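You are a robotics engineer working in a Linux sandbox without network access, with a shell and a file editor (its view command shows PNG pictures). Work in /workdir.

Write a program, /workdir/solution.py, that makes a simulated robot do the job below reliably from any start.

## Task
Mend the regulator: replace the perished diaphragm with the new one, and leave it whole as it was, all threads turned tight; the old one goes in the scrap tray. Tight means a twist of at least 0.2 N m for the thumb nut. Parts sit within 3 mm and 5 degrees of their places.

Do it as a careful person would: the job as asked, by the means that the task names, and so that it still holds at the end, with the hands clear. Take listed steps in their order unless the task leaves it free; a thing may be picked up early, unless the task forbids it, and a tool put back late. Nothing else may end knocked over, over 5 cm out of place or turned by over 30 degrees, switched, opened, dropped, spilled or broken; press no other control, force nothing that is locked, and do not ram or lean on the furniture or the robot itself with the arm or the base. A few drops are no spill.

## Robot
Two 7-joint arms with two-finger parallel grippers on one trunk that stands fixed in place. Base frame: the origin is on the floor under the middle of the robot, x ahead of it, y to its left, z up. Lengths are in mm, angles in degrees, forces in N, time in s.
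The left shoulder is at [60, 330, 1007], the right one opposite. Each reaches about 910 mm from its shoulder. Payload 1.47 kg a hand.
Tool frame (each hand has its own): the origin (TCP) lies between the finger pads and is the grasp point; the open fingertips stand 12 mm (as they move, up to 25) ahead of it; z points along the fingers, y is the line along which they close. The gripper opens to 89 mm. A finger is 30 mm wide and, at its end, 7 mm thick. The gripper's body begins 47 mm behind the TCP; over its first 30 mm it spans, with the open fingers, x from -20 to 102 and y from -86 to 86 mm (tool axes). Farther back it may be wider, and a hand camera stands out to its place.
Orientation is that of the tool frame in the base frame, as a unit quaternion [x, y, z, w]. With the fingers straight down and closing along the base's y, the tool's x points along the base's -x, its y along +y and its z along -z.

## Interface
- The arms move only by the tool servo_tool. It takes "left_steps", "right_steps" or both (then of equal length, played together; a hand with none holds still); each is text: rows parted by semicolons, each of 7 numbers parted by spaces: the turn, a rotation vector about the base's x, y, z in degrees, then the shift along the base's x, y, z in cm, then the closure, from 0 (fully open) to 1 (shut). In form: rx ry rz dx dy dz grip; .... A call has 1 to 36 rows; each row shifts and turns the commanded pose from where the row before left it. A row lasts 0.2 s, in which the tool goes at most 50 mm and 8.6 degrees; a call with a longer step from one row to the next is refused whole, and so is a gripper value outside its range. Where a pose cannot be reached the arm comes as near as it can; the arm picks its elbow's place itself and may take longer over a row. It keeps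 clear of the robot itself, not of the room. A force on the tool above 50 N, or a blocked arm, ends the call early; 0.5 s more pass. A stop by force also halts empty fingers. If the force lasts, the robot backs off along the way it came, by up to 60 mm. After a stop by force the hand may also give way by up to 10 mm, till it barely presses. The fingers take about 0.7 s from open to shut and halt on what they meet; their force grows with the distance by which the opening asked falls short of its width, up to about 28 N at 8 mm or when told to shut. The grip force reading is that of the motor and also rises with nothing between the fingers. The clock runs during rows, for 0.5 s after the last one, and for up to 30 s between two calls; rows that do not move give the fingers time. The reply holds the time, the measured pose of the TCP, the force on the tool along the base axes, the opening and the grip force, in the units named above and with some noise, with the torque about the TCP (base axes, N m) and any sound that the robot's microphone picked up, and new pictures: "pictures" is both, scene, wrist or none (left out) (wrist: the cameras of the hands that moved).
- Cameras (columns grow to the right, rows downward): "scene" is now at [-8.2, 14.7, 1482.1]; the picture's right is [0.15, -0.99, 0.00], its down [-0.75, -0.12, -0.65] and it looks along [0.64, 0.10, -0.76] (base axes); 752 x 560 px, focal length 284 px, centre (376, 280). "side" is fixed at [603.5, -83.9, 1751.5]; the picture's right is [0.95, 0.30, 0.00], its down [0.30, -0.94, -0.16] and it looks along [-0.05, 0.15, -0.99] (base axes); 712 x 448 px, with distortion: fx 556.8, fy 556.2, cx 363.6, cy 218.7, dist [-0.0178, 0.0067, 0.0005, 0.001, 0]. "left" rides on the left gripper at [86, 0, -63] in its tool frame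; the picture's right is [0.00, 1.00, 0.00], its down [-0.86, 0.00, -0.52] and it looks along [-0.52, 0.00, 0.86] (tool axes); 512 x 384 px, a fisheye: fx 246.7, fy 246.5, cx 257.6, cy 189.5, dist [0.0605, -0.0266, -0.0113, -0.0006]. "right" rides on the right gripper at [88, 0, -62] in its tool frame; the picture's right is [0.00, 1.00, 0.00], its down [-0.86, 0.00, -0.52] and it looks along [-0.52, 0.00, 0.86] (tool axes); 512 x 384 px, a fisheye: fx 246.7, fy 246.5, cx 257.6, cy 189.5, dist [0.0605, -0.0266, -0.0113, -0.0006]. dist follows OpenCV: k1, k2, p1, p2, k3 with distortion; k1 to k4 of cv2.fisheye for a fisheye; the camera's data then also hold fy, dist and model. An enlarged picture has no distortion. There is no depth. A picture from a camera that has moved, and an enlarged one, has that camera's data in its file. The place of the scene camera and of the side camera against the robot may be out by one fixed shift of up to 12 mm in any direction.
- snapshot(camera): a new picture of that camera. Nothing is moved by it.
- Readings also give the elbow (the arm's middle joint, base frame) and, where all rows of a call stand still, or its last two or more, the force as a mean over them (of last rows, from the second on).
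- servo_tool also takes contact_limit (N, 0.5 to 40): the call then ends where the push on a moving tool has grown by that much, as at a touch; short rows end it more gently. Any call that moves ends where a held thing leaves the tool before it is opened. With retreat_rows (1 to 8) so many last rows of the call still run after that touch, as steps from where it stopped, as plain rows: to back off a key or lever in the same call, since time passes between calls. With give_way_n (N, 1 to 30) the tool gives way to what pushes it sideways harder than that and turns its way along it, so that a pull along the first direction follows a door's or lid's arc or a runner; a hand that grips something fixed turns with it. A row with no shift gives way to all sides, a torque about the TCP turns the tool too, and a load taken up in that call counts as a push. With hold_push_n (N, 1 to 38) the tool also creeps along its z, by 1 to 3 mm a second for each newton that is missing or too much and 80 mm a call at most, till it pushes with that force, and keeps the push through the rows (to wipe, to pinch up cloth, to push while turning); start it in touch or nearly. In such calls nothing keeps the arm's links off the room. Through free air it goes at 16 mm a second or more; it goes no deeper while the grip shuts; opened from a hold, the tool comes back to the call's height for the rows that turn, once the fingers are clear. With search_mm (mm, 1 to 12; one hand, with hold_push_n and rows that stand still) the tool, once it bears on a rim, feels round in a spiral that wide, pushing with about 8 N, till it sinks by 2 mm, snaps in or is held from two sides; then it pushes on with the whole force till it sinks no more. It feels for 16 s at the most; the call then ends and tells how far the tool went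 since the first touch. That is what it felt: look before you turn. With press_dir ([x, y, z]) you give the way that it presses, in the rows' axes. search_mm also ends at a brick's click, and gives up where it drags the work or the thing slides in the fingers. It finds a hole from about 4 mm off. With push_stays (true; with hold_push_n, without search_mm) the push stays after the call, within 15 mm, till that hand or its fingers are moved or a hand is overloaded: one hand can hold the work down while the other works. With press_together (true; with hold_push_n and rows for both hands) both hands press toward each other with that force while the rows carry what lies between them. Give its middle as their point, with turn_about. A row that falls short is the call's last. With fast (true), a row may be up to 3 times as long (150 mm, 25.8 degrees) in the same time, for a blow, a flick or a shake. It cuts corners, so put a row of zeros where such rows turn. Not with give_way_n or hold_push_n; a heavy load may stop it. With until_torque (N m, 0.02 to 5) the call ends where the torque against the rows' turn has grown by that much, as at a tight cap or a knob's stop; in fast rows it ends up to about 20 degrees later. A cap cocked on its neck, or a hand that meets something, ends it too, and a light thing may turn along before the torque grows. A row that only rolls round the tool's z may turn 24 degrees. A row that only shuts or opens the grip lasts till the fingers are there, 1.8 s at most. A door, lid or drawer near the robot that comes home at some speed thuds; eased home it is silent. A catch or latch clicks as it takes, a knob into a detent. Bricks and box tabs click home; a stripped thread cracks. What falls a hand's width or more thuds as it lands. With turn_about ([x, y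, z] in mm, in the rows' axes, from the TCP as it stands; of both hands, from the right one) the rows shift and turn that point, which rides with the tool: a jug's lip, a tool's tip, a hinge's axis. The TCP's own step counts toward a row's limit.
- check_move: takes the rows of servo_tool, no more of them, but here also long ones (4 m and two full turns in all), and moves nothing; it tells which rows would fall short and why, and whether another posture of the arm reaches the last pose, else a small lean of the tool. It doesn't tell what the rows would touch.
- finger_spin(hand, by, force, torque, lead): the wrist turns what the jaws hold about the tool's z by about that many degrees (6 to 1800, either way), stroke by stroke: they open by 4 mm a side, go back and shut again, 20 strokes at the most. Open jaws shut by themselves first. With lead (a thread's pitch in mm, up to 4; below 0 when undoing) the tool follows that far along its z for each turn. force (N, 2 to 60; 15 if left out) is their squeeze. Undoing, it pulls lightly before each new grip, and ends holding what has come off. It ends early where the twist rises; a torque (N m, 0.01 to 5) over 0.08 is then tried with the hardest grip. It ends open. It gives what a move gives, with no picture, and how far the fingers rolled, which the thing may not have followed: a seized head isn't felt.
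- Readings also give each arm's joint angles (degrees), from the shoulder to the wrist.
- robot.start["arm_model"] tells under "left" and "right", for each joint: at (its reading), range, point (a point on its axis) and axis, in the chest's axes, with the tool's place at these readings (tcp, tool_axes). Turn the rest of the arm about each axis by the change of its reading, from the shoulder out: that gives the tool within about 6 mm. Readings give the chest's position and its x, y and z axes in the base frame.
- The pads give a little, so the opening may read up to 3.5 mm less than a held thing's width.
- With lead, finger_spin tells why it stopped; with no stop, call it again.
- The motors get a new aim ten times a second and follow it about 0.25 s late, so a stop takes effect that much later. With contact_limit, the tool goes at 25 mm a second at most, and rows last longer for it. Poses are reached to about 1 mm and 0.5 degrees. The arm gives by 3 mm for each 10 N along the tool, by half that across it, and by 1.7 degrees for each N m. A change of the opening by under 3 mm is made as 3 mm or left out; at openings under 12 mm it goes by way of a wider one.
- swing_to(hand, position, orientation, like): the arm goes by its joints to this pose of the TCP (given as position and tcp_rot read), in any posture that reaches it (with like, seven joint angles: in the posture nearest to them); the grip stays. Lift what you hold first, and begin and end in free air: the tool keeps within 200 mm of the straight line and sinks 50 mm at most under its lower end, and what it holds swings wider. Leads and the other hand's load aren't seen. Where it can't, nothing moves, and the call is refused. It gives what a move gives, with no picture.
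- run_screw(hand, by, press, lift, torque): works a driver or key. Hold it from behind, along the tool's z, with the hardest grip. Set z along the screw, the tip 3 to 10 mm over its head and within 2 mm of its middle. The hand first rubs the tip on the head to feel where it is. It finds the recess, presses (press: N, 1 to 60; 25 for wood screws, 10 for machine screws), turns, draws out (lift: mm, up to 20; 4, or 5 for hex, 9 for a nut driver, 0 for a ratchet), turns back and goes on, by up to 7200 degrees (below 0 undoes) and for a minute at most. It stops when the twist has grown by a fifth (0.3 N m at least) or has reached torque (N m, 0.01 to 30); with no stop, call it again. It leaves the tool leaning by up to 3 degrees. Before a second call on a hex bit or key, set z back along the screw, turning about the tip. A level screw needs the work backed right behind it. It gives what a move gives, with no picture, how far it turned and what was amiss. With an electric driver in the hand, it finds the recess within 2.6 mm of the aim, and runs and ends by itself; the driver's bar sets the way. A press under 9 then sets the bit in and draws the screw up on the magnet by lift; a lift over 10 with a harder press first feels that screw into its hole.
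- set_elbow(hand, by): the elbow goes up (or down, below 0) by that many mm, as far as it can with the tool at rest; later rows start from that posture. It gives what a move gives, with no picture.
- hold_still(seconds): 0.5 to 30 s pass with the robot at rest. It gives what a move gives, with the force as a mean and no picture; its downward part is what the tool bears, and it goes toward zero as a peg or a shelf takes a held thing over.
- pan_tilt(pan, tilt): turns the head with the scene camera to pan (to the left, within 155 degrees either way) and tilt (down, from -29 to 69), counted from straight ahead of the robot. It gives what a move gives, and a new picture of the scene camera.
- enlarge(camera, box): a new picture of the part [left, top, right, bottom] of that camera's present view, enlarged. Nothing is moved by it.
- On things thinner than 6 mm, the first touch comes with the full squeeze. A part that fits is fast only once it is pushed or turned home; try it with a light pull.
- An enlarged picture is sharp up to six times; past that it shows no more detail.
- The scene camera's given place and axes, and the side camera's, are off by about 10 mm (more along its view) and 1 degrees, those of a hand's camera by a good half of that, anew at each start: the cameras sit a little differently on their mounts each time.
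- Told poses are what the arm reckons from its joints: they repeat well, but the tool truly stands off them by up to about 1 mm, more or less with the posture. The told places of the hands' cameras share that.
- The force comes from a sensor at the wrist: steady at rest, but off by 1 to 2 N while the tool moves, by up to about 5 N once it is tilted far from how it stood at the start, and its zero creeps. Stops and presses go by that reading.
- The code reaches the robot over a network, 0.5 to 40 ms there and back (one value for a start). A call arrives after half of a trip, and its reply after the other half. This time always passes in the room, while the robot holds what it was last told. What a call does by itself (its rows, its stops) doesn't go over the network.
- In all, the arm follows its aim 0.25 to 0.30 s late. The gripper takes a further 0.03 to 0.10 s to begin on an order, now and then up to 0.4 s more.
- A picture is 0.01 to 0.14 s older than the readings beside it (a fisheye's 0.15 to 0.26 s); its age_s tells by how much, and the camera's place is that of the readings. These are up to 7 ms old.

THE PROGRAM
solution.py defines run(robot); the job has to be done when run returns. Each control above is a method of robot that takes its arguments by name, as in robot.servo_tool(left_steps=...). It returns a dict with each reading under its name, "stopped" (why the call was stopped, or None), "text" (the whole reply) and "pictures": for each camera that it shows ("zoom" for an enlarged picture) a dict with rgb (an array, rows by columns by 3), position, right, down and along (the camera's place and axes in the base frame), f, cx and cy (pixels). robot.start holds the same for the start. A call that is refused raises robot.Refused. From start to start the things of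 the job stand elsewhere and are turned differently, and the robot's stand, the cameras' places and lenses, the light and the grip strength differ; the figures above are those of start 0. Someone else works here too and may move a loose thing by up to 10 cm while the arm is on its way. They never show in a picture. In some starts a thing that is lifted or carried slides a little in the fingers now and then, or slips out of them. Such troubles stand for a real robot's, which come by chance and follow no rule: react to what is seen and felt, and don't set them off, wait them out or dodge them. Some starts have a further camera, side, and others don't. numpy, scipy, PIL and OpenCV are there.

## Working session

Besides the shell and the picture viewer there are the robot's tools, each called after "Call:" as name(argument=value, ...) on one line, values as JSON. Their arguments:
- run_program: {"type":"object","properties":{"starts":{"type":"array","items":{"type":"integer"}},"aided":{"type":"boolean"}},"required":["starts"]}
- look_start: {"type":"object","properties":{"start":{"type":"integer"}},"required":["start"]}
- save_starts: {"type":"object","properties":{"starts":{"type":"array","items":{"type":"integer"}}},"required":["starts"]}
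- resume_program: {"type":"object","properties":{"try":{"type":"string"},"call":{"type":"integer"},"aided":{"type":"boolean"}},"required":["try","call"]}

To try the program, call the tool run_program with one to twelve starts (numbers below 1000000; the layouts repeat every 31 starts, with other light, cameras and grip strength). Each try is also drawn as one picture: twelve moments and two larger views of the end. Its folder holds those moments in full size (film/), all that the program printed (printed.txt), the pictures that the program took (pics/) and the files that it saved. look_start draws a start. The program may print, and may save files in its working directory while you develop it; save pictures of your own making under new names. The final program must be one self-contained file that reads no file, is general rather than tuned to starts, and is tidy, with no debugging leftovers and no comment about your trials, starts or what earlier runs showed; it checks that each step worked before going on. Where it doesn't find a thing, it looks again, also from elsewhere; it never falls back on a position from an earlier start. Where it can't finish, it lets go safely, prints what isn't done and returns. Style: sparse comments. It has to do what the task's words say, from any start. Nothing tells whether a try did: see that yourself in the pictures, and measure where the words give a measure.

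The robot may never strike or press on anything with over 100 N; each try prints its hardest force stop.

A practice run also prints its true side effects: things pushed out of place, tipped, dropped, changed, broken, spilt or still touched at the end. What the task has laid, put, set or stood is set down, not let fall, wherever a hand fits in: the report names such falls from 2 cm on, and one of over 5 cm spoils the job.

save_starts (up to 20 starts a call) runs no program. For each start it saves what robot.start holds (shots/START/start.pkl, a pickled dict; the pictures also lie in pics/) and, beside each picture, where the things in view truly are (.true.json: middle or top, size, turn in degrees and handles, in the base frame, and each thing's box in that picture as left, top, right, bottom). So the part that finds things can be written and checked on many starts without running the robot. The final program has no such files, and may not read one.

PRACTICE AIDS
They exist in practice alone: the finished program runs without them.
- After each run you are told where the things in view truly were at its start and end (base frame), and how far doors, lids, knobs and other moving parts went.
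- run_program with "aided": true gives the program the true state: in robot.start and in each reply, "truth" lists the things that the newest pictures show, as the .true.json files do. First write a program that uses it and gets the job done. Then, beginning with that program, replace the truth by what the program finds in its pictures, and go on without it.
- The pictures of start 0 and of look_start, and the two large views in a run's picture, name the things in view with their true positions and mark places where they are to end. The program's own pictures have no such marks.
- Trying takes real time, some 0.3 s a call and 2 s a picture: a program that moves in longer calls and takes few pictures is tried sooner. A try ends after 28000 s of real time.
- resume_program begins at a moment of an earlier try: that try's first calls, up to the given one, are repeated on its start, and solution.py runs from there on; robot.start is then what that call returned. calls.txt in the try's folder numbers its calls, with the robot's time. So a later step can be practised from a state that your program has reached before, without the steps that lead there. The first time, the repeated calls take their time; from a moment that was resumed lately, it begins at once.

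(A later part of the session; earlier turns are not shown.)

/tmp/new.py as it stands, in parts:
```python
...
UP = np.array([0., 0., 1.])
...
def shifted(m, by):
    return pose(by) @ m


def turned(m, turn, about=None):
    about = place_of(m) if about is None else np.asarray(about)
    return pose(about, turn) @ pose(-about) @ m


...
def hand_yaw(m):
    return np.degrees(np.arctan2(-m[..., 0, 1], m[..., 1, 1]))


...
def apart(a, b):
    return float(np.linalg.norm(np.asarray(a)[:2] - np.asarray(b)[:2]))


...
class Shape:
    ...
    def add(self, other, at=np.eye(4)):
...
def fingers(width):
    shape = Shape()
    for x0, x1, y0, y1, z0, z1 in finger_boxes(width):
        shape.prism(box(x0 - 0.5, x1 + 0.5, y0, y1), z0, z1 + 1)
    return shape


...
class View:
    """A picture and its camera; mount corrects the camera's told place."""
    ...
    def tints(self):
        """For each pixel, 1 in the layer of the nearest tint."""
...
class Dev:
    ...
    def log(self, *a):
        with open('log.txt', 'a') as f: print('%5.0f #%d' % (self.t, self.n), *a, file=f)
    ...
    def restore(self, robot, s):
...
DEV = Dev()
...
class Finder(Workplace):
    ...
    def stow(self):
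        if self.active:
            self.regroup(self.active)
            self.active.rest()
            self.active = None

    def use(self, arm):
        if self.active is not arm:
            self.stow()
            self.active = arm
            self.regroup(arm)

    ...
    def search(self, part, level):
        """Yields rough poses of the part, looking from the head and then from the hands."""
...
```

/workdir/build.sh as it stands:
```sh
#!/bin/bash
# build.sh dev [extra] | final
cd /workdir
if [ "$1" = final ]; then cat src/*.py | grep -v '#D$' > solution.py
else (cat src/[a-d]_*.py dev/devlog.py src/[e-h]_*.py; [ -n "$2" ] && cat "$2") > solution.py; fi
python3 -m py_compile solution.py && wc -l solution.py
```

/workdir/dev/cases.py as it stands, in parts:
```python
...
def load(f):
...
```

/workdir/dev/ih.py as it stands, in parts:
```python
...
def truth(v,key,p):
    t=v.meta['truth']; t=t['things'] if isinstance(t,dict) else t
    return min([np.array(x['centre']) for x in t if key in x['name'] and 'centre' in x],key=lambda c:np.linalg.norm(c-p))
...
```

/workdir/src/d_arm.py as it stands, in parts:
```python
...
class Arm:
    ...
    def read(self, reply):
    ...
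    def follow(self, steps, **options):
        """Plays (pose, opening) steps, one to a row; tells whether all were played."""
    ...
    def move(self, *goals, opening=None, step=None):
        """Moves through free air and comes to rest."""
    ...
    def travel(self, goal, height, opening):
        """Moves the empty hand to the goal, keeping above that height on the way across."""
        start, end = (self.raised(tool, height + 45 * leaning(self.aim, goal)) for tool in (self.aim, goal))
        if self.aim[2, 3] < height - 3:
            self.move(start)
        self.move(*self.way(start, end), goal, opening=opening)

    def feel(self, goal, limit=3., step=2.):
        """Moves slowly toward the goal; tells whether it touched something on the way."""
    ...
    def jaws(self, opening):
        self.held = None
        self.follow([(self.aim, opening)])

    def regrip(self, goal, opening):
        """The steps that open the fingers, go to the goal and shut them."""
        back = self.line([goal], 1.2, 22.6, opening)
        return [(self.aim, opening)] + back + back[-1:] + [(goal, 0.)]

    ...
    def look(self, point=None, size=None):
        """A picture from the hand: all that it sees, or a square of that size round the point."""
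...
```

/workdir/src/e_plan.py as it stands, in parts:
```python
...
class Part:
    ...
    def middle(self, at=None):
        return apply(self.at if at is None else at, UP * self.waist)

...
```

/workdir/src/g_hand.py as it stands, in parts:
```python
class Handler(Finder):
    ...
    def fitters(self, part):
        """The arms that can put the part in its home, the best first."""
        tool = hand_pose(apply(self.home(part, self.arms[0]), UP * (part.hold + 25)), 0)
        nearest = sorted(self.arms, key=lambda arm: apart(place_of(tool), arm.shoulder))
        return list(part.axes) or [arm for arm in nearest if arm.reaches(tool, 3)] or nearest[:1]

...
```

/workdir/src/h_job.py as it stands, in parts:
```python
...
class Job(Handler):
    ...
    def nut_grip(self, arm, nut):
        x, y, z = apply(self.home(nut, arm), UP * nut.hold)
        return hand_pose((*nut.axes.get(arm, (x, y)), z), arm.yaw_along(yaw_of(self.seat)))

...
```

Call:
run_program(starts=[1,101,102,103], aided=true)

```text
start 1: the program ran to its end; ended at 902 s after 380 calls; force stops 0; side effects: none; picture: runs/041_start1/film.png
truly, at the start (base frame, mm): new diaphragm middle [617.0, -86.0, 751.0], turned -117.0 degrees; regulator cover middle [705.0, 80.0, 814.0], turned -90.0 degrees; thumb nut middle [705.0, 124.0, 816.0], turned -90.0 degrees; thumb nut middle [705.0, 36.0, 816.0], turned -90.0 degrees; scrap top [705.0, 350.0, 744.0], turned -90.0 degrees; scrap tray middle [705.0, 350.0, 754.0], turned -90.0 degrees
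truly, at the end (base frame, mm): new diaphragm middle [704.0, 79.0, 806.0], turned -113.0 degrees; regulator cover middle [705.0, 79.0, 814.0], turned -90.0 degrees; thumb nut middle [705.0, 124.0, 816.0], turned -75.0 degrees; thumb nut middle [705.0, 36.0, 816.0], turned -77.0 degrees; perished diaphragm middle [704.0, 349.0, 755.0], turned -89.0 degrees; scrap top [705.0, 350.0, 744.0], turned -90.0 degrees
While fitting the new diaphragm: pretending that the new diaphragm has shifted.
While fitting the cover: pretending that the cover has shifted.
While fitting the first nut: pretending that the thumb nut has shifted.
While fitting the second nut: pretending that the thumb nut has shifted.
Done; the nuts hold 0.33 and 0.33 N m.

start 101: the program ran to its end; ended at 943 s after 399 calls; force stops 0; side effects: none; picture: runs/041_start101/film.png
truly, at the start (base frame, mm): new diaphragm middle [658.0, -162.0, 751.0], turned 103.0 degrees; regulator cover middle [655.0, -20.0, 814.0], turned -90.0 degrees; thumb nut middle [655.0, 24.0, 816.0], turned -90.0 degrees; thumb nut middle [655.0, -64.0, 816.0], turned -90.0 degrees; scrap top [655.0, 250.0, 744.0], turned -90.0 degrees; scrap tray middle [655.0, 250.0, 754.0], turned -90.0 degrees
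truly, at the end (base frame, mm): new diaphragm middle [655.0, -20.0, 806.0], turned 103.0 degrees; regulator cover middle [655.0, -20.0, 814.0], turned -90.0 degrees; thumb nut middle [655.0, 24.0, 816.0], turned -149.0 degrees; thumb nut middle [655.0, -64.0, 816.0], turned -73.0 degrees; perished diaphragm middle [656.0, 249.0, 755.0], turned -90.0 degrees; scrap top [655.0, 250.0, 744.0], turned -90.0 degrees
While fitting the new diaphragm: pretending that the new diaphragm has shifted.
While fitting the cover: pretending that the cover has shifted.
While fitting the first nut: pretending that the thumb nut has shifted.
While fitting the second nut: pretending that the thumb nut has shifted.
Done; the nuts hold 0.33 and 0.33 N m.

start 102: the program ran to its end; ended at 969 s after 400 calls; force stops 0; side effects: none; picture: runs/041_start102/film.png
truly, at the start (base frame, mm): new diaphragm middle [641.0, -302.0, 751.0], turned 60.0 degrees; regulator cover middle [655.0, -120.0, 814.0], turned -90.0 degrees; thumb nut middle [655.0, -76.0, 816.0], turned -90.0 degrees; thumb nut middle [655.0, -164.0, 816.0], turned -90.0 degrees; scrap top [655.0, 150.0, 744.0], turned -90.0 degrees; scrap tray middle [655.0, 150.0, 754.0], turned -90.0 degrees
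truly, at the end (base frame, mm): new diaphragm middle [656.0, -120.0, 806.0], turned 61.0 degrees; regulator cover middle [655.0, -119.0, 814.0], turned -91.0 degrees; thumb nut middle [655.0, -76.0, 816.0], turned -88.0 degrees; thumb nut middle [655.0, -164.0, 816.0], turned -76.0 degrees; perished diaphragm middle [655.0, 149.0, 755.0], turned -92.0 degrees; scrap top [655.0, 150.0, 744.0], turned -90.0 degrees
While fitting the new diaphragm: pretending that the new diaphragm has shifted.
While fitting the cover: pretending that the cover has shifted.
While fitting the first nut: pretending that the thumb nut has shifted.
While fitting the second nut: pretending that the thumb nut has shifted.
Done; the nuts hold 0.33 and 0.33 N m.

start 103: the program ran to its end; ended at 1002 s after 416 calls; force stops 0; side effects: none; picture: runs/041_start103/film.png
truly, at the start (base frame, mm): new diaphragm middle [748.0, -90.0, 751.0], turned 157.0 degrees; regulator cover middle [655.0, -20.0, 814.0], turned -90.0 degrees; thumb nut middle [655.0, 24.0, 816.0], turned -90.0 degrees; thumb nut middle [655.0, -64.0, 816.0], turned -90.0 degrees; scrap top [655.0, 250.0, 744.0], turned -90.0 degrees; scrap tray middle [655.0, 250.0, 754.0], turned -90.0 degrees
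truly, at the end (base frame, mm): new diaphragm middle [654.0, -21.0, 806.0], turned 78.0 degrees; regulator cover middle [654.0, -21.0, 814.0], turned -90.0 degrees; thumb nut middle [655.0, 24.0, 816.0], turned 15.0 degrees; thumb nut middle [655.0, -64.0, 816.0], turned -63.0 degrees; perished diaphragm middle [655.0, 249.0, 755.0], turned -90.0 degrees; scrap top [655.0, 250.0, 744.0], turned -90.0 degrees
While taking off the first nut: the thumb nut slipped out of the fingers.
While fitting the new diaphragm: pretending that the new diaphragm has shifted.
While fitting the cover: pretending that the cover has shifted.
While fitting the first nut: pretending that the thumb nut has shifted.
While fitting the second nut: pretending that the thumb nut has shifted.
Done; the nuts hold 0.33 and 0.33 N m.
```

```bash
cd /workdir && cp -r src src_v8 && ./build.sh dev
```

```text
1599 solution.py
```

Call:
run_program(starts=[104,105,106,107,108,109,110,111,112,113,114,115], aided=true)

```text
start 104: the program ran to its end; ended at 843 s after 330 calls; force stops 0; side effects: none; picture: runs/042_start104/film.png
truly, at the start (base frame, mm): new diaphragm middle [646.0, -216.0, 751.0], turned 128.0 degrees; regulator cover middle [655.0, -20.0, 814.0], turned -90.0 degrees; thumb nut middle [655.0, 24.0, 816.0], turned -90.0 degrees; thumb nut middle [655.0, -64.0, 816.0], turned -90.0 degrees; scrap top [655.0, 250.0, 744.0], turned -90.0 degrees; scrap tray middle [655.0, 250.0, 754.0], turned -90.0 degrees
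truly, at the end (base frame, mm): new diaphragm middle [654.0, -20.0, 806.0], turned 128.0 degrees; regulator cover middle [654.0, -21.0, 814.0], turned -90.0 degrees; thumb nut middle [655.0, 24.0, 816.0], turned -90.0 degrees; thumb nut middle [655.0, -64.0, 816.0], turned -78.0 degrees; perished diaphragm middle [654.0, 250.0, 755.0], turned -88.0 degrees; scrap top [655.0, 250.0, 744.0], turned -90.0 degrees
Done; the nuts hold 0.33 and 0.33 N m.

start 105: the program ran to its end; ended at 851 s after 332 calls; force stops 0; side effects: none; picture: runs/042_start105/film.png
truly, at the start (base frame, mm): new diaphragm middle [659.0, -186.0, 751.0], turned 79.0 degrees; regulator cover middle [655.0, -20.0, 814.0], turned -90.0 degrees; thumb nut middle [655.0, 24.0, 816.0], turned -90.0 degrees; thumb nut middle [655.0, -64.0, 816.0], turned -90.0 degrees; scrap top [655.0, 250.0, 744.0], turned -90.0 degrees
truly, at the end (base frame, mm): new diaphragm middle [655.0, -21.0, 806.0], turned 79.0 degrees; regulator cover middle [655.0, -21.0, 814.0], turned -90.0 degrees; thumb nut middle [655.0, 24.0, 816.0], turned -76.0 degrees; thumb nut middle [655.0, -64.0, 816.0], turned -79.0 degrees; perished diaphragm middle [653.0, 250.0, 755.0], turned -96.0 degrees; scrap top [655.0, 250.0, 744.0], turned -90.0 degrees
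Done; the nuts hold 0.33 and 0.28 N m.

start 106: the program ran to its end; ended at 852 s after 343 calls; force stops 0; side effects: none; picture: runs/042_start106/film.png
truly, at the start (base frame, mm): new diaphragm middle [641.0, -281.0, 751.0], turned -6.0 degrees; regulator cover middle [655.0, -70.0, 814.0], turned -90.0 degrees; thumb nut middle [655.0, -26.0, 816.0], turned -90.0 degrees; thumb nut middle [655.0, -114.0, 816.0], turned -90.0 degrees; scrap top [655.0, 200.0, 744.0], turned -90.0 degrees; scrap tray middle [655.0, 200.0, 754.0], turned -90.0 degrees
truly, at the end (base frame, mm): new diaphragm middle [656.0, -70.0, 806.0], turned -6.0 degrees; regulator cover middle [656.0, -71.0, 814.0], turned -90.0 degrees; thumb nut middle [655.0, -26.0, 816.0], turned -77.0 degrees; thumb nut middle [655.0, -114.0, 816.0], turned -77.0 degrees; perished diaphragm middle [654.0, 200.0, 755.0], turned -92.0 degrees; scrap top [655.0, 200.0, 744.0], turned -90.0 degrees
While scrapping the old diaphragm: the old diaphragm is no longer where it was.
Done; the nuts hold 0.33 and 0.33 N m.

start 107: the program ran to its end; ended at 897 s after 351 calls; force stops 0; side effects: none; picture: runs/042_start107/film.png
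truly, at the start (base frame, mm): new diaphragm middle [727.0, -198.0, 751.0], turned -78.0 degrees; regulator cover middle [655.0, -20.0, 814.0], turned -90.0 degrees; thumb nut middle [655.0, 24.0, 816.0], turned -90.0 degrees; thumb nut middle [655.0, -64.0, 816.0], turned -90.0 degrees; scrap top [655.0, 250.0, 744.0], turned -90.0 degrees; scrap tray middle [655.0, 250.0, 754.0], turned -90.0 degrees
truly, at the end (base frame, mm): new diaphragm middle [655.0, -20.0, 806.0], turned -138.0 degrees; regulator cover middle [655.0, -21.0, 814.0], turned -90.0 degrees; thumb nut middle [655.0, 24.0, 816.0], turned -74.0 degrees; thumb nut middle [655.0, -64.0, 816.0], turned -70.0 degrees; perished diaphragm middle [654.0, 249.0, 755.0], turned -90.0 degrees; scrap top [655.0, 250.0, 744.0], turned -90.0 degrees
While scrapping the old diaphragm: the old diaphragm does not sit as it should.
Done; the nuts hold 0.33 and 0.33 N m.

start 108: the program ran to its end; ended at 863 s after 344 calls; force stops 0; side effects: none; picture: runs/042_start108/film.png
truly, at the start (base frame, mm): new diaphragm middle [601.0, -419.0, 751.0], turned -113.0 degrees; regulator cover middle [655.0, -70.0, 814.0], turned -90.0 degrees; thumb nut middle [655.0, -26.0, 816.0], turned -90.0 degrees; thumb nut middle [655.0, -114.0, 816.0], turned -90.0 degrees; scrap top [655.0, 200.0, 744.0], turned -90.0 degrees
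truly, at the end (base frame, mm): new diaphragm middle [656.0, -70.0, 806.0], turned -113.0 degrees; regulator cover middle [655.0, -71.0, 814.0], turned -91.0 degrees; thumb nut middle [655.0, -26.0, 816.0], turned -91.0 degrees; thumb nut middle [655.0, -114.0, 816.0], turned -76.0 degrees; perished diaphragm middle [655.0, 200.0, 755.0], turned -103.0 degrees; scrap top [655.0, 200.0, 744.0], turned -90.0 degrees
While scrapping the old diaphragm: the old diaphragm slipped out of the fingers.
Done; the nuts hold 0.33 and 0.33 N m.

start 109: the program ran to its end; ended at 875 s after 357 calls; force stops 0; side effects: none; picture: runs/042_start109/film.png
truly, at the start (base frame, mm): new diaphragm middle [699.0, -266.0, 751.0], turned -24.0 degrees; regulator cover middle [655.0, -70.0, 814.0], turned -90.0 degrees; thumb nut middle [655.0, -26.0, 816.0], turned -90.0 degrees; thumb nut middle [655.0, -114.0, 816.0], turned -90.0 degrees; scrap top [655.0, 200.0, 744.0], turned -90.0 degrees; scrap tray middle [655.0, 200.0, 754.0], turned -90.0 degrees
truly, at the end (base frame, mm): new diaphragm middle [654.0, -70.0, 806.0], turned -9.0 degrees; regulator cover middle [655.0, -70.0, 814.0], turned -90.0 degrees; thumb nut middle [655.0, -26.0, 816.0], turned -75.0 degrees; thumb nut middle [655.0, -114.0, 816.0], turned -77.0 degrees; perished diaphragm middle [656.0, 199.0, 755.0], turned -90.0 degrees; scrap top [655.0, 200.0, 744.0], turned -90.0 degrees
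While fitting the new diaphragm: the new diaphragm is no longer where it was.
While fitting the cover: the cover has shifted between the fingers.
Done; the nuts hold 0.33 and 0.33 N m.

start 110: the program ran to its end; ended at 869 s after 341 calls; force stops 0; side effects: none; picture: runs/042_start110/film.png
truly, at the start (base frame, mm): new diaphragm middle [601.0, -251.0, 751.0], turned 178.0 degrees; regulator cover middle [655.0, -20.0, 814.0], turned -90.0 degrees; thumb nut middle [655.0, 24.0, 816.0], turned -90.0 degrees; thumb nut middle [655.0, -64.0, 816.0], turned -90.0 degrees; scrap top [655.0, 250.0, 744.0], turned -90.0 degrees; scrap tray middle [655.0, 250.0, 754.0], turned -90.0 degrees
truly, at the end (base frame, mm): new diaphragm middle [656.0, -20.0, 806.0], turned 178.0 degrees; regulator cover middle [655.0, -20.0, 814.0], turned -90.0 degrees; thumb nut middle [655.0, 24.0, 816.0], turned -50.0 degrees; thumb nut middle [655.0, -64.0, 816.0], turned -75.0 degrees; perished diaphragm middle [655.0, 250.0, 755.0], turned -90.0 degrees; scrap top [655.0, 250.0, 744.0], turned -90.0 degrees
While fitting the second nut: the thumb nut is no longer where it was.
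Done; the nuts hold 0.33 and 0.33 N m.

start 111: the program ran to its end; ended at 854 s after 341 calls; force stops 0; side effects: none; picture: runs/042_start111/film.png
truly, at the start (base frame, mm): new diaphragm middle [581.0, -132.0, 751.0], turned -134.0 degrees; regulator cover middle [655.0, 80.0, 814.0], turned -90.0 degrees; thumb nut middle [655.0, 124.0, 816.0], turned -90.0 degrees; thumb nut middle [655.0, 36.0, 816.0], turned -90.0 degrees; scrap top [655.0, 350.0, 744.0], turned -90.0 degrees; scrap tray middle [655.0, 350.0, 754.0], turned -90.0 degrees
truly, at the end (base frame, mm): new diaphragm middle [655.0, 79.0, 806.0], turned -134.0 degrees; regulator cover middle [655.0, 79.0, 814.0], turned -90.0 degrees; thumb nut middle [655.0, 124.0, 816.0], turned -76.0 degrees; thumb nut middle [655.0, 36.0, 816.0], turned -77.0 degrees; perished diaphragm middle [655.0, 349.0, 755.0], turned -91.0 degrees; scrap top [655.0, 350.0, 744.0], turned -90.0 degrees
While fitting the cover: the cover slipped out of the fingers.
Done; the nuts hold 0.33 and 0.33 N m.

start 112: the program ran to its end; ended at 918 s after 354 calls; force stops 0; side effects: none; picture: runs/042_start112/film.png
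truly, at the start (base frame, mm): new diaphragm middle [572.0, -260.0, 751.0], turned -176.0 degrees; regulator cover middle [655.0, -20.0, 814.0], turned -90.0 degrees; thumb nut middle [655.0, 24.0, 816.0], turned -90.0 degrees; thumb nut middle [655.0, -64.0, 816.0], turned -90.0 degrees; scrap top [655.0, 250.0, 744.0], turned -90.0 degrees; scrap tray middle [655.0, 250.0, 754.0], turned -90.0 degrees
truly, at the end (base frame, mm): new diaphragm middle [656.0, -20.0, 806.0], turned -176.0 degrees; regulator cover middle [656.0, -20.0, 814.0], turned -90.0 degrees; thumb nut middle [655.0, 24.0, 816.0], turned -79.0 degrees; thumb nut middle [655.0, -64.0, 816.0], turned -78.0 degrees; perished diaphragm middle [656.0, 250.0, 755.0], turned -90.0 degrees; scrap top [655.0, 250.0, 744.0], turned -90.0 degrees
While fitting the second nut: the thumb nut slipped out of the fingers.
Done; the nuts hold 0.24 and 0.28 N m.

start 113: the program ran to its end; ended at 815 s after 326 calls; force stops 0; side effects: none; picture: runs/042_start113/film.png
truly, at the start (base frame, mm): new diaphragm middle [644.0, -291.0, 751.0], turned 23.0 degrees; regulator cover middle [655.0, -120.0, 814.0], turned -90.0 degrees; thumb nut middle [655.0, -76.0, 816.0], turned -90.0 degrees; thumb nut middle [655.0, -164.0, 816.0], turned -90.0 degrees; scrap top [655.0, 150.0, 744.0], turned -90.0 degrees; scrap tray middle [655.0, 150.0, 754.0], turned -90.0 degrees
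truly, at the end (base frame, mm): new diaphragm middle [654.0, -121.0, 806.0], turned 23.0 degrees; regulator cover middle [655.0, -120.0, 814.0], turned -90.0 degrees; thumb nut middle [655.0, -76.0, 816.0], turned -75.0 degrees; thumb nut middle [655.0, -164.0, 816.0], turned -77.0 degrees; perished diaphragm middle [656.0, 150.0, 755.0], turned 30.0 degrees; scrap top [655.0, 150.0, 744.0], turned -90.0 degrees
Done; the nuts hold 0.33 and 0.33 N m.

start 114: the program ran to its end; ended at 836 s after 335 calls; force stops 0; side effects: none; picture: runs/042_start114/film.png
truly, at the start (base frame, mm): new diaphragm middle [554.0, -152.0, 751.0], turned -47.0 degrees; regulator cover middle [655.0, -70.0, 814.0], turned -90.0 degrees; thumb nut middle [655.0, -26.0, 816.0], turned -90.0 degrees; thumb nut middle [655.0, -114.0, 816.0], turned -90.0 degrees; scrap top [655.0, 200.0, 744.0], turned -90.0 degrees
truly, at the end (base frame, mm): new diaphragm middle [656.0, -70.0, 806.0], turned -47.0 degrees; regulator cover middle [655.0, -70.0, 814.0], turned -91.0 degrees; thumb nut middle [655.0, -26.0, 816.0], turned -68.0 degrees; thumb nut middle [655.0, -114.0, 816.0], turned -77.0 degrees; perished diaphragm middle [655.0, 199.0, 755.0], turned -89.0 degrees; scrap top [655.0, 200.0, 744.0], turned -90.0 degrees
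Done; the nuts hold 0.33 and 0.33 N m.

start 115: the program ran to its end; ended at 826 s after 328 calls; force stops 0; side effects: none; picture: runs/042_start115/film.png
truly, at the start (base frame, mm): new diaphragm middle [633.0, -172.0, 751.0], turned 46.0 degrees; regulator cover middle [655.0, -20.0, 814.0], turned -90.0 degrees; thumb nut middle [655.0, 24.0, 816.0], turned -90.0 degrees; thumb nut middle [655.0, -64.0, 816.0], turned -90.0 degrees; scrap top [655.0, 250.0, 744.0], turned -90.0 degrees
truly, at the end (base frame, mm): new diaphragm middle [655.0, -20.0, 806.0], turned 46.0 degrees; regulator cover middle [655.0, -21.0, 814.0], turned -90.0 degrees; thumb nut middle [655.0, 24.0, 816.0], turned -75.0 degrees; thumb nut middle [655.0, -64.0, 816.0], turned -75.0 degrees; perished diaphragm middle [656.0, 249.0, 755.0], turned -91.0 degrees; scrap top [655.0, 250.0, 744.0], turned -90.0 degrees
Done; the nuts hold 0.33 and 0.33 N m.
```

```bash
cd /workdir && for s in 112 105; do echo "== $s"; grep 'tight \|run down\|gripped' runs/042_start$s/log.txt | cut -c1-200; done; echo; for s in 106 107; do echo "== $s";  n=$(grep -m1 TROUBLE runs/042_start$s/log.txt | sed 's/.*#\([0-9]*\).*/\1/'); W=170 dev/lg 042_start$s $((n-8)) $((n+20)); done; grep -h ' tight ' runs/0[34]*/log.txt | grep -v '==' | awk '{print $4, ($0 ~ /torque grew|stopped in/) ? "stop" : "slid"}' | sort | uniq -c
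```

```text
== 112
  139 #66   gripped 24.8
  275 #111   gripped 24.8
  402 #152   gripped 34.4
  434 #168   gripped 11.1
  472 #187   gripped 11.1
  502 #205   gripped 34.4
  537 #226   gripped 24.8
  655 #257 run down after 24 [654.8  24.3 836. ] y112.8 t0.1 w24.8 f[-0.4, 0.4, 0.2] tq[-0.05, -0.05, -0.12]
  659 #259 tight 0.33 [655.   24.  836.1] y101.2 t0.0 w24.8 f[-0.4, 0.0, 0.1] tq[0.0, -0.04, -0.06] stopped in row 6 (left hand): the torque grew by t
  677 #271   gripped 24.8
  709 #286   gripped 24.8
  829 #317 run down after 24 [655.2 -64.4 836.2] y-67.4 t0.2 w24.8 f[1.0, 1.6, -0.3] tq[-0.11, 0.17, -0.16]
  834 #319 tight 0.33 [655.1 -64.1 836. ] y-78.8 t0.1 w24.8 f[0.3, 0.5, -0.6] tq[-0.07, 0.13, -0.05] stopped in row 6 (right hand): the torque grew by 
  850 #327 tight 0.33 [655.4 -64.2 835.5] y-125.0 t0.1 w25.5 f[1.3, 0.4, -0.6] tq[-0.07, 0.19, 0.15] 
  858 #329 tight 0.33 [655.4 -64.4 835.5] y-124.7 t0.2 w25.5 f[0.4, 1.5, -0.6] tq[-0.04, 0.17, 0.14] 
  862 #331 tight 0.28 [654.9 -63.6 835.9] y-80.3 t0.1 w24.8 f[1.3, 1.5, -0.6] tq[-0.12, 0.15, -0.09] stopped in row 7 (right hand): the torque grew by 
  887 #342 tight 0.33 [655.   23.8 835.6] y55.1 t0.1 w25.5 f[1.1, -0.7, 0.3] tq[0.02, -0.01, 0.15] 
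  895 #344 tight 0.33 [655.   23.6 835.6] y55.3 t0.3 w25.5 f[-0.1, -1.3, 0.2] tq[-0.03, -0.03, 0.09] 
  905 #346 tight 0.28 [655.4  24.3 837.4] y55.3 t0.3 w25.5 f[-1.2, 0.4, 1.9] tq[0.0, -0.02, 0.15] 
  909 #348 tight 0.24 [654.9  24.3 835.7] y99.2 t0.2 w24.8 f[-0.4, 0.2, 0.3] tq[-0.01, -0.06, -0.12] stopped in row 7 (left hand): the torque grew by t
== 105
  136 #66   gripped 24.9
  269 #111   gripped 24.9
  398 #152   gripped 34.5
  426 #168   gripped 11.1
  463 #187   gripped 10.8
  489 #205   gripped 34.5
  521 #223   gripped 24.9
  638 #254 run down after 24 [654.9  24.6 835.6] y111.5 t0.3 w24.9 f[0.9, -0.6, 0.2] tq[0.02, 0.03, -0.16]
  643 #256 tight 0.33 [654.9  24.5 835.5] y103.6 t0.2 w24.9 f[0.6, 0.0, 0.2] tq[0.07, 0.11, -0.11] stopped in row 5 (left hand): the torque grew by t
  659 #268   gripped 24.9
  777 #299 run down after 24 [655.5 -64.6 835.3] y-68.1 t0.1 w24.9 f[-0.1, 0.2, 0.2] tq[0.08, 0.03, -0.14]
  786 #301 tight 0.33 [655.  -64.3 835. ] y-124.3 t0.2 w25.5 f[0.3, -0.6, -0.1] tq[0.01, 0.0, 0.1] 
  794 #303 tight 0.33 [655.1 -64.3 835.4] y-116.1 t0.1 w24.9 f[0.3, -0.2, -0.2] tq[0.12, 0.07, -0.05] stopped in row 19 (right hand): the torque grew by
  811 #311 tight 0.33 [654.7 -64.7 835.1] y-124.2 t0.1 w25.5 f[0.5, -0.4, -0.1] tq[0.07, 0.04, 0.19] 
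  820 #313 tight 0.33 [654.8 -64.9 834.9] y-124.5 t0.1 w25.5 f[0.7, -0.4, 0.0] tq[0.07, 0.05, 0.16] 
  824 #315 tight 0.28 [655.2 -64.9 835.2] y-81.1 t0.3 w24.9 f[-0.7, -0.3, 0.4] tq[0.09, -0.01, -0.02] stopped in row 7 (right hand): the torque grew by 
  842 #326 tight 0.33 [655.1  24.9 835.7] y101.6 t0.1 w24.9 f[-0.9, 0.5, 1.4] tq[0.06, 0.08, -0.1] stopped in row 6 (left hand): the torque grew by t

== 106
  425 #167   see old diaphragm [551.2  43.7 739.6] y89.7 t0.0 0.92 0.96 | err [ 0.2 -1.3 -0.4] ty -90.0 tilt 0
  425 #167 pick old diaphragm left [551.2  43.9 773.8] y90 lean -0 roll 0 12 True 0
  436 #173   see old diaphragm [558.7  52.2 738.1] y89.7 t0.0 0.2 0.52 | err [-66.3 -39.8  -1.9] ty -93.0 tilt 0
  436 #173 TROUBLE the old diaphragm is no longer where it was
  450 #182   examine old diaphragm [624.2  92.1 740.3] y-102.9 t0.1 0.9 | err [-0.8  0.1  0.3] ty -93.0 tilt 0
  450 #182 pick old diaphragm left [624.2  92.1 773.8] y90 lean -0 roll 0 12 True 0
  461 #184   see old diaphragm [624.5  92.  740.2] y89.7 t0.0 0.93 0.88 | err [-0.5 -0.   0.2] ty -93.0 tilt 0
  465 #187   gripped 10.7
  473 #190   see scrap tray [653.6 200.  738.7] y-0.4 t0.0 0.78 1.0 | err [-1.4 -0.  -1.3] ty -90.0 tilt 0
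  482 #193 set down old diaphragm [653.6 199.8 777.7] y89.9 t0.2 w10.7 f[-0.3, 0.0, 0.8] tq[-0.01, -0.06, -0.01] True 0.6
== 107
  437 #174   see scrap tray [653.9 250.2 739. ] y-0.4 t0.0 0.73 1.0 | err [-1.1  0.2 -1. ] ty -90.0 tilt 0
  446 #177 set down old diaphragm [654.3 249.9 776.4] y90.2 t0.0 w10.8 f[0.1, -0.3, 1.8] tq[0.05, 0.06, 0.02] True -0.3
  449 #180   see old diaphragm [653.8 249.5 743.1] y89.7 t0.0 0.97 0.21 | err [-0.2  0.5 -0.9] ty -90.0 tilt 0
  449 #180 TROUBLE the old diaphragm does not sit as it should
  462 #189   examine old diaphragm [465.5 314.1 740.2] y0.0 t4.4 0.14 | err [-187.6   65.    -3.8] ty -90.0 tilt 0
  478 #193   examine old diaphragm [464.9 215.2 752.8] y30.7 t142.4 0.23 | err [-195.7  -32.8  -10.9] ty -90.0 tilt 0
  493 #197   examine old diaphragm [450.8 343.4 749.5] y128.6 t163.3 0.14 | err [-201.6   91.7  -16.1] ty -90.0 tilt 0
      2 0.24 stop
      2 0.28 slid
      4 0.28 stop
     13 0.33 slid
    198 0.33 stop
```

```bash
cd /workdir && cat > dev/st.py <<'EOF'
import glob, re, sys, numpy as np, collections
D = collections.defaultdict(list)
for r in sorted(sum([glob.glob('runs/%s*' % a) for a in sys.argv[1:]], [])):
    try: L = open(r + '/log.txt').read().split('\n')
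    except: continue
    for l in L:
        g = re.search(r'#(\d+)\s+see (.*?) \[(.*?)\] y\S+ t(\S+) (\S+) (\S+) \| err \[(.*?)\]', l)
        if g and np.linalg.norm(np.array(g.group(7).split(), float)) < 5 and float(g.group(4)) < 1:
            z = float(g.group(3).split()[2])
            D[g.group(2), 'reg' if z > 780 else 'tray' if z > 742 and 'old' in g.group(2) else 'bench'].append((float(g.group(5)), float(g.group(6)), r[5:], g.group(1)))
        g = re.search(r'#(\d+)\s+in hand (.*?) \[.*w\S+ (\S+) \[', l)
        if g: D[g.group(2), 'hand'].append((float(g.group(3)), 1, r[5:], g.group(1)))
        g = re.search(r'#(\d+) calibrated (\w+) .* t0.0 (\S+) (\d)', l)
        if g: D['calib', ''].append((float(g.group(3)), int(g.group(4)), r[5:], g.group(1)))
for k, v in sorted(D.items()):
    print(k, len(v), 'support', [(x[0], x[2], x[3]) for x in sorted(v)[:3]], '\n      share', [(x[1], x[2], x[3]) for x in sorted(v, key=lambda x: x[1])[:4]])
EOF
python3 dev/st.py 026 032 036 039 041 042; W=170 dev/lg 042_start107 197 215
```

```text
('calib', '') 120 support [(0.6, '039_start23', '34'), (0.6, '041_start1', '34'), (0.62, '032_start71', '34')] 
      share [(5, '026_start34', '18'), (5, '026_start34', '32'), (5, '026_start39', '18'), (5, '026_start39', '32')]
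('cover', 'bench') 130 support [(0.81, '039_start46', '167'), (0.81, '042_start114', '154'), (0.81, '042_start114', '209')] 
      share [(0.97, '036_start68', '164'), (0.97, '036_start68', '201'), (0.97, '041_start1', '220'), (0.98, '041_start1', '225')]
('cover', 'hand') 67 support [(0.36, '042_start109', '226'), (0.4, '039_start39', '216'), (0.71, '032_start67', '215')] 
      share [(1, '026_start34', '210'), (1, '026_start39', '209'), (1, '026_start42', '205'), (1, '026_start43', '222')]
('cover', 'reg') 121 support [(0.71, '036_start77', '148'), (0.72, '032_start73', '151'), (0.72, '042_start114', '144')] 
      share [(0.96, '036_start68', '213'), (0.97, '036_start68', '154'), (0.99, '026_start65', '214'), (1.0, '026_start34', '151')]
('new diaphragm', 'bench') 77 support [(0.77, '032_start62', '220'), (0.89, '036_start96', '201'), (0.9, '032_start66', '185')] 
      share [(0.83, '026_start44', '192'), (0.83, '032_start67', '194'), (0.83, '041_start103', '190'), (0.84, '036_start99', '177')]
('new diaphragm', 'hand') 64 support [(0.66, '026_start34', '189'), (0.69, '041_start103', '209'), (0.74, '036_start99', '183')] 
      share [(1, '026_start34', '189'), (1, '026_start39', '194'), (1, '026_start42', '190'), (1, '026_start43', '206')]
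('new diaphragm', 'reg') 59 support [(0.65, '036_start98', '209'), (0.83, '032_start71', '206'), (0.84, '032_start67', '206')] 
      share [(0.83, '026_start44', '204'), (0.83, '032_start67', '206'), (0.84, '036_start99', '192'), (0.85, '026_start65', '196')]
('old diaphragm', 'bench') 35 support [(0.84, '039_start71', '175'), (0.85, '032_start71', '169'), (0.87, '039_start71', '169')] 
      share [(0.88, '042_start106', '184'), (0.94, '041_start102', '173'), (0.95, '026_start44', '167'), (0.95, '026_start64', '203')]
('old diaphragm', 'reg') 59 support [(0.82, '032_start71', '159'), (0.84, '039_start71', '159'), (0.87, '032_start67', '159')] 
      share [(0.95, '026_start39', '169'), (0.95, '026_start44', '157'), (0.95, '026_start63', '160'), (0.95, '026_start65', '165')]
('old diaphragm', 'tray') 59 support [(0.93, '032_start71', '188'), (0.93, '026_start42', '178'), (0.93, '036_start94', '176')] 
      share [(0.21, '042_start107', '180'), (0.7, '026_start34', '177'), (0.7, '026_start43', '194'), (0.7, '026_start63', '173')]
('scrap tray', 'bench') 59 support [(0.58, '039_start20', '181'), (0.63, '039_start43', '173'), (0.63, '039_start46', '194')] 
      share [(1.0, '026_start34', '171'), (1.0, '026_start39', '176'), (1.0, '026_start42', '172'), (1.0, '026_start43', '188')]
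('thumb nut', 'bench') 257 support [(0.76, '041_start103', '271'), (0.86, '036_start98', '225'), (0.88, '042_start104', '266')] 
      share [(1.0, '026_start34', '99'), (1.0, '026_start34', '143'), (1.0, '026_start34', '219'), (1.0, '026_start34', '264')]
('thumb nut', 'hand') 246 support [(0.97, '026_start44', '103'), (0.97, '026_start46', '387'), (0.97, '032_start62', '112')] 
      share [(1, '026_start34', '65'), (1, '026_start34', '110'), (1, '026_start34', '225'), (1, '026_start34', '270')]
('thumb nut', 'reg') 358 support [(0.88, '026_start46', '378'), (0.88, '039_start46', '279'), (0.9, '026_start46', '445')] 
      share [(1.0, '026_start34', '62'), (1.0, '026_start34', '107'), (1.0, '026_start34', '258'), (1.0, '026_start34', '306')]
  493 #197   examine old diaphragm [450.8 343.4 749.5] y128.6 t163.3 0.14 | err [-201.6   91.7  -16.1] ty -90.0 tilt 0
  507 #201   examine old diaphragm [653.1 249.4 743.1] y-0.0 t0.3 0.85 | err [-0.9  0.4 -0.9] ty -90.0 tilt 0
  507 #201 == fitting the new diaphragm
  507 #201 pick new diaphragm right [ 726.4 -199.8  773.1] y-30 lean -0 roll 0 12 True 3
  527 #207   see new diaphragm [ 726.9 -199.8  740. ] y89.7 t0.0 0.96 0.86 | err [-0.1 -1.8  0. ] ty -78.0 tilt 0
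  531 #210   gripped 10.8
  539 #213   in hand new diaphragm [ 0.29 -0.34 34.  ] tilt [ 0.1 -0.2] yaw 0.0 w10.8 0.86 [ 0.2 -0.4  0. ] | err [ 0.2 -2.2 -1.1] ty -138.0 tilt 0
```

```bash
cd /workdir && cp solution.py /tmp/new.py && cat > dev/w3.py <<'EOF'
import sys, json, re, pickle, glob
exec(open('/tmp/new.py').read())
def view_of(r, n):
    meta = pickle.load(open(f'runs/{r}/pics.pkl', 'rb'))[n]
    for j in glob.glob(f'runs/{r}/pics/*.json'):
        if 'true' in j: continue
        d = json.load(open(j))
        if np.allclose(d['position'], meta['key'][0], atol=0.06) and abs(d['f'] - meta['key'][1]) < 0.06 and abs(d['cx'] - meta['key'][2]) < 0.06:
            d['rgb'] = cv2.imread(j[:-4] + 'png')[..., ::-1].copy(); break
    v = View(d, meta['mount']); v.fingers.add(fingers(meta['width']), meta['tool']); return v
COL = dict(bench=(0, 160, 0), grey=(160, 160, 160), dun=(120, 150, 200), wood=(30, 80, 140), brass=(0, 220, 255), blue=(255, 0, 0), red=(0, 0, 255))
if __name__ == '__main__':
    ims = []
    for a in sys.argv[1:]:
        r, n = a.split(':'); v = view_of(r, int(n))
        t = sum(v.tints[k][..., None] * np.array(c) for k, c in COL.items()).astype(np.uint8)
        ims.append(np.vstack([cv2.resize(v.rgb[..., ::-1], (400, 400)), cv2.resize(t, (400, 400))]))
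    cv2.imwrite('v.png', np.hstack(ims))
EOF
python3 dev/w3.py 042_start107:180 042_start107:174 042_start107:199 042_start106:196
```

```text
(no output)
```

View /workdir/v.png

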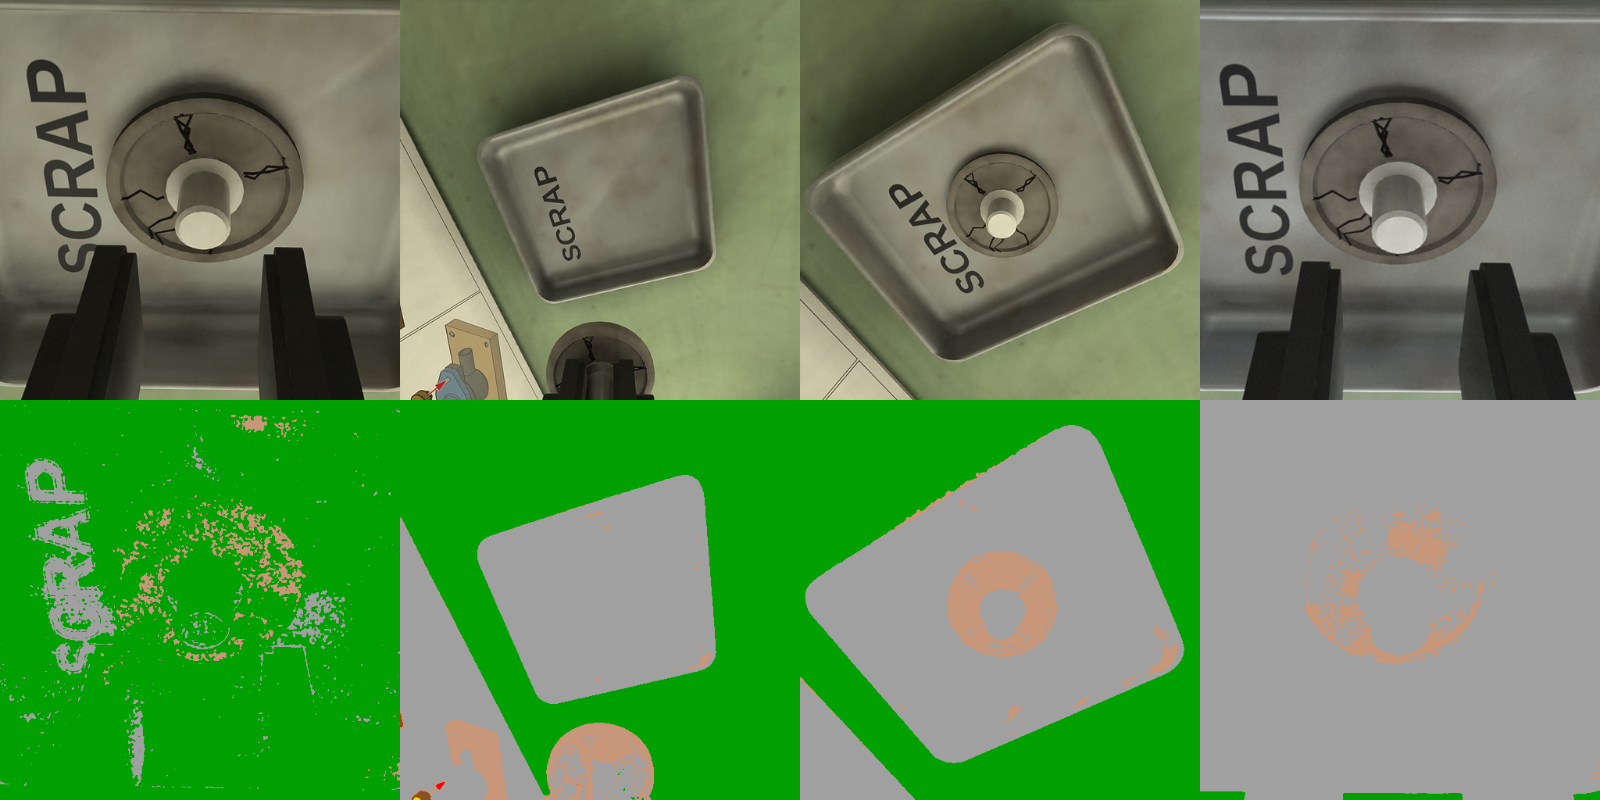

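```bash
cd /workdir && cat dev/r1.py; ls runs/042_start112/state_*; grep -n '==' runs/042_start112/log.txt | tail -4; sed -n 255,275p runs/042_start112/calls.txt | cut -c1-100; tail -3 runs/042_start112/calls.txt; tail -2 runs/042_start112/log.txt
```

```text
def run(robot):
    job = DEV.restore(robot, pickle.load(open('/workdir/runs/034_start5/state_324.pkl', 'rb')))
    job.let_go()
    job.do(job.steps()[5:])
runs/042_start112/state_000.pkl
runs/042_start112/state_034.pkl
runs/042_start112/state_054.pkl
runs/042_start112/state_099.pkl
runs/042_start112/state_144.pkl
runs/042_start112/state_159.pkl
runs/042_start112/state_178.pkl
runs/042_start112/state_199.pkl
runs/042_start112/state_217.pkl
runs/042_start112/state_262.pkl
runs/042_start112/state_272.pkl
runs/042_start112/state_322.pkl
runs/042_start112/state_334.pkl
119:  522 #217 == fitting the first nut
155:  662 #262 == fitting the second nut
198:  837 #322 == checking that the second nut is tight
204:  865 #334 == checking that the first nut is tight
255 646.9 s servo_tool
256 651.1 s servo_tool
257 654.6 s servo_tool
258 656.5 s servo_tool
259 659.4 s servo_tool
260 660.4 s servo_tool
261 662.3 s servo_tool
262 662.4 s enlarge
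263 664.0 s servo_tool
264 665.5 s swing_to
265 667.7 s swing_to
266 670.0 s swing_to
267 672.6 s servo_tool
268 672.6 s enlarge
269 674.0 s servo_tool
270 675.8 s servo_tool
271 676.8 s servo_tool
272 678.2 s servo_tool
273 679.1 s servo_tool
274 680.9 s servo_tool
275 682.5 s swing_to
352 913.9 s servo_tool
353 916.2 s swing_to
354 918.4 s swing_to
  912 #351   see thumb nut [656.4  23.8 807.9] y89.7 t0.0 1.0 1.0 | err [ 1.4 -0.2 -0.1] true yaw -79.0 tilt 0
  918 #354 end; max left elbow y 326.9
```

```bash
cd /workdir && cat > dev/r2.py <<'EOF'
def run(robot):
    job = DEV.restore(robot, pickle.load(open('/workdir/runs/042_start112/state_322.pkl', 'rb')))
    for nut in job.nuts[::-1]:
        arm = job.fitters(nut)[0]
        job.use(arm)
        tool = job.nut_grip(arm, nut)
        arm.travel(shifted(tool, UP * 22), job.clear, nut.width + 12)
        arm.feel(tool, 4, 5)
        def tq():
            r = job.robot.hold_still(seconds=0.5); return r[arm.side + '_wrist_torque'][2]
        def yaw():
            arm.look(nut.middle(), 60)
            ts = DEV.truth['things'] if isinstance(DEV.truth, dict) else DEV.truth
            ts = [t for t in ts if 'nut' in t['name']]
            return min(ts, key=lambda t: apart(t['centre'], nut.middle()))['yaw']
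        print(arm.side, 'open', tq(), yaw())
        for a in (25, 20, 15, 10, 5, 0):
            arm.follow(arm.regrip(turned(tool, UP * a), nut.width + 7))
            print(' grip at', a, tq(), arm.width, DEV.r[arm.side + '_finger_force'], yaw())
        arm.follow(arm.regrip(turned(tool, UP * 25), nut.width + 7))
        for a in range(23, -20, -2):
            arm.follow([(turned(tool, UP * a), 0.)] * 2)
            print('  ', a, round(hand_yaw(arm.at), 1), tq(), arm.width, yaw() if a % 6 == 1 else '')
        arm.jaws(nut.width + 7); arm.move(tool, shifted(tool, UP * 25), step=10)
    job.stow()
EOF
./build.sh dev dev/r2.py
```

```text
1624 solution.py
```

Call:
resume_program(try="042_start112", call=322, aided=true)

```text
start 112: the program ran to its end; ended at 1001 s after 160 calls; force stops 0; side effects: none; picture: runs/043_start112/film.png
truly, at the start (base frame, mm): new diaphragm middle [572.0, -260.0, 751.0], turned -176.0 degrees; regulator cover middle [655.0, -20.0, 814.0], turned -90.0 degrees; thumb nut middle [655.0, 24.0, 816.0], turned -90.0 degrees; thumb nut middle [655.0, -64.0, 816.0], turned -90.0 degrees; scrap top [655.0, 250.0, 744.0], turned -90.0 degrees; scrap tray middle [655.0, 250.0, 754.0], turned -90.0 degrees
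truly, at the end (base frame, mm): new diaphragm middle [656.0, -20.0, 806.0], turned -176.0 degrees; regulator cover middle [656.0, -20.0, 814.0], turned -90.0 degrees; thumb nut middle [655.0, 24.0, 816.0], turned -79.0 degrees; thumb nut middle [655.0, -64.0, 816.0], turned -78.0 degrees; perished diaphragm middle [656.0, 250.0, 755.0], turned -90.0 degrees; scrap top [655.0, 250.0, 744.0], turned -90.0 degrees
right open 0.01 -76.0
 grip at 25 0.01 25.5 20.5 -76.0
 grip at 20 -0.04 25.2 20.0 -76.0
 grip at 15 -0.01 24.8 19.5 -76.0
 grip at 10 0.08 25.2 19.7 -76.0
 grip at 5 0.02 25.5 19.8 -76.0
 grip at 0 0.01 25.9 20.2 -76.0
   23 -67.2 -0.01 25.5 
   21 -69.2 -0.05 25.2 
   19 -71.3 -0.04 25.2 -76.0
   17 -73.0 -0.01 24.8 
   15 -75.0 0.1 24.8 
   13 -76.9 0.11 24.8 -76.0
   11 -78.7 0.18 24.8 
   9 -80.6 0.14 25.2 
   7 -82.9 0.08 25.2 -77.0
   5 -84.7 0.07 25.2 
   3 -86.8 0.1 25.5 
   1 -88.7 0.11 25.5 -78.0
   -1 -90.9 0.05 25.5 
   -3 -92.8 0.06 25.9 
   -5 -94.9 0.12 25.9 -78.0
   -7 -97.1 0.05 25.9 
   -9 -99.1 0.06 25.9 
   -11 -100.9 0.04 25.5 -78.0
   -13 -103.0 -0.02 25.5 
   -15 -105.1 0.0 25.5 
   -17 -107.2 -0.05 25.2 -78.0
   -19 -109.0 -0.06 25.2 
left open 0.01 -76.0
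 grip at 25 -0.02 25.5 19.7 -76.0
 grip at 20 -0.05 25.2 20.3 -76.0
 grip at 15 -0.03 24.8 19.6 -76.0
 grip at 10 0.07 25.2 19.6 -76.0
 grip at 5 0.03 25.5 20.0 -76.0
 grip at 0 0.0 25.9 20.1 -76.0
   23 113.1 -0.01 25.5 
   21 111.0 -0.02 25.2 
   19 109.0 -0.07 25.2 -76.0
   17 106.8 -0.05 24.8 
   15 105.1 0.1 24.8 
   13 103.3 0.07 24.8 -76.0
   11 101.1 0.14 24.8 
   9 99.2 0.11 25.2 
   7 97.4 0.14 25.2 -78.0
   5 95.1 0.12 25.2 
   3 93.3 0.1 25.5 
   1 91.1 0.09 25.5 -79.0
   -1 89.2 0.08 25.5 
   -3 87.0 0.06 25.9 
   -5 85.1 0.05 25.9 -79.0
   -7 83.2 0.04 25.9 
   -9 81.0 0.07 25.9 
   -11 79.1 0.06 25.9 -79.0
   -13 76.9 0.01 25.5 
   -15 74.7 0.02 25.5 
   -17 72.8 0.02 25.5 -79.0
   -19 70.9 -0.01 25.2
```

```bash
cd /workdir && grep -l finger_spin runs/*/solution.py | head -30; ls runs | head -30 | tr '\n' ' '; for f in $(grep -l finger_spin runs/*/solution.py | head -8); do d=$(dirname $f); echo "=== $d"; grep -i 'spin\|twist\|tight\|torque' $d/printed.txt | cut -c1-260 | head -24; done
```

```text
runs/004_start0/solution.py
runs/005_start0/solution.py
runs/006_start0/solution.py
runs/007_start0/solution.py
runs/008_start0/solution.py
runs/009_start0/solution.py
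runs/010_start0/solution.py
runs/011_start0/solution.py
runs/012_start0/solution.py
runs/012_start1/solution.py
runs/012_start2/solution.py
runs/012_start3/solution.py
runs/012_start4/solution.py
runs/012_start5/solution.py
runs/013_start0/solution.py
runs/013_start1/solution.py
runs/013_start10/solution.py
runs/013_start13/solution.py
runs/013_start15/solution.py
runs/013_start2/solution.py
runs/013_start3/solution.py
runs/013_start4/solution.py
runs/013_start5/solution.py
runs/013_start6/solution.py
runs/013_start8/solution.py
runs/013_start9/solution.py
001_start0 003_start0 004_start0 005_start0 006_start0 007_start0 008_start0 009_start0 010_start0 011_start0 012_start0 012_start1 012_start2 012_start3 012_start4 012_start5 013_start0 013_start1 013_start10 013_start13 013_start15 013_start2 013_start3 013_start4 013_start5 013_start6 013_start8 013_start9 014_start0 014_start1 === runs/004_start0
spin {'by': -90, 'lead': -1, 'force': 30} t=19.5 p [654.8 -68.2 833.8] yaw -0.2 tilt [ 0.23 -0.34] f [ 0.9 -3.  -1.4] tq [-0.11  0.01 -0.02] w 37.2 0.1 q [  21.   43.    4.   77.   -4.   60. -154.] fingers rolled: -90.0 | strokes: 2
spin {'by': -360, 'lead': -1, 'force': 20} t=62.8 p [661.4 -61.  835.1] yaw 25.1 tilt [-1.28  1.01] f [0.3 0.1 0.1] tq [-0.04  0.1  -0.42] w 24.8 27.6 q [ -14.   73.   77.   68.  -67.   85. -154.] fingers rolled: -2.0 | strokes: 3 | stopped: the arm has no roo
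=== runs/005_start0
=== runs/006_start0
=== runs/007_start0
=== runs/008_start0
=== runs/009_start0
=== runs/010_start0
turned 23 520.1 835.8 rise -0.5 [654.8 -64.  835.3] yaw -103.2 [ 1.4  1.1 -0.5] [-0.02  0.09 -0.11] 24.5 stopped in row 6 (right hand): the torque grew by the amount asked; the commanded pose is now the measured one
=== runs/011_start0
```

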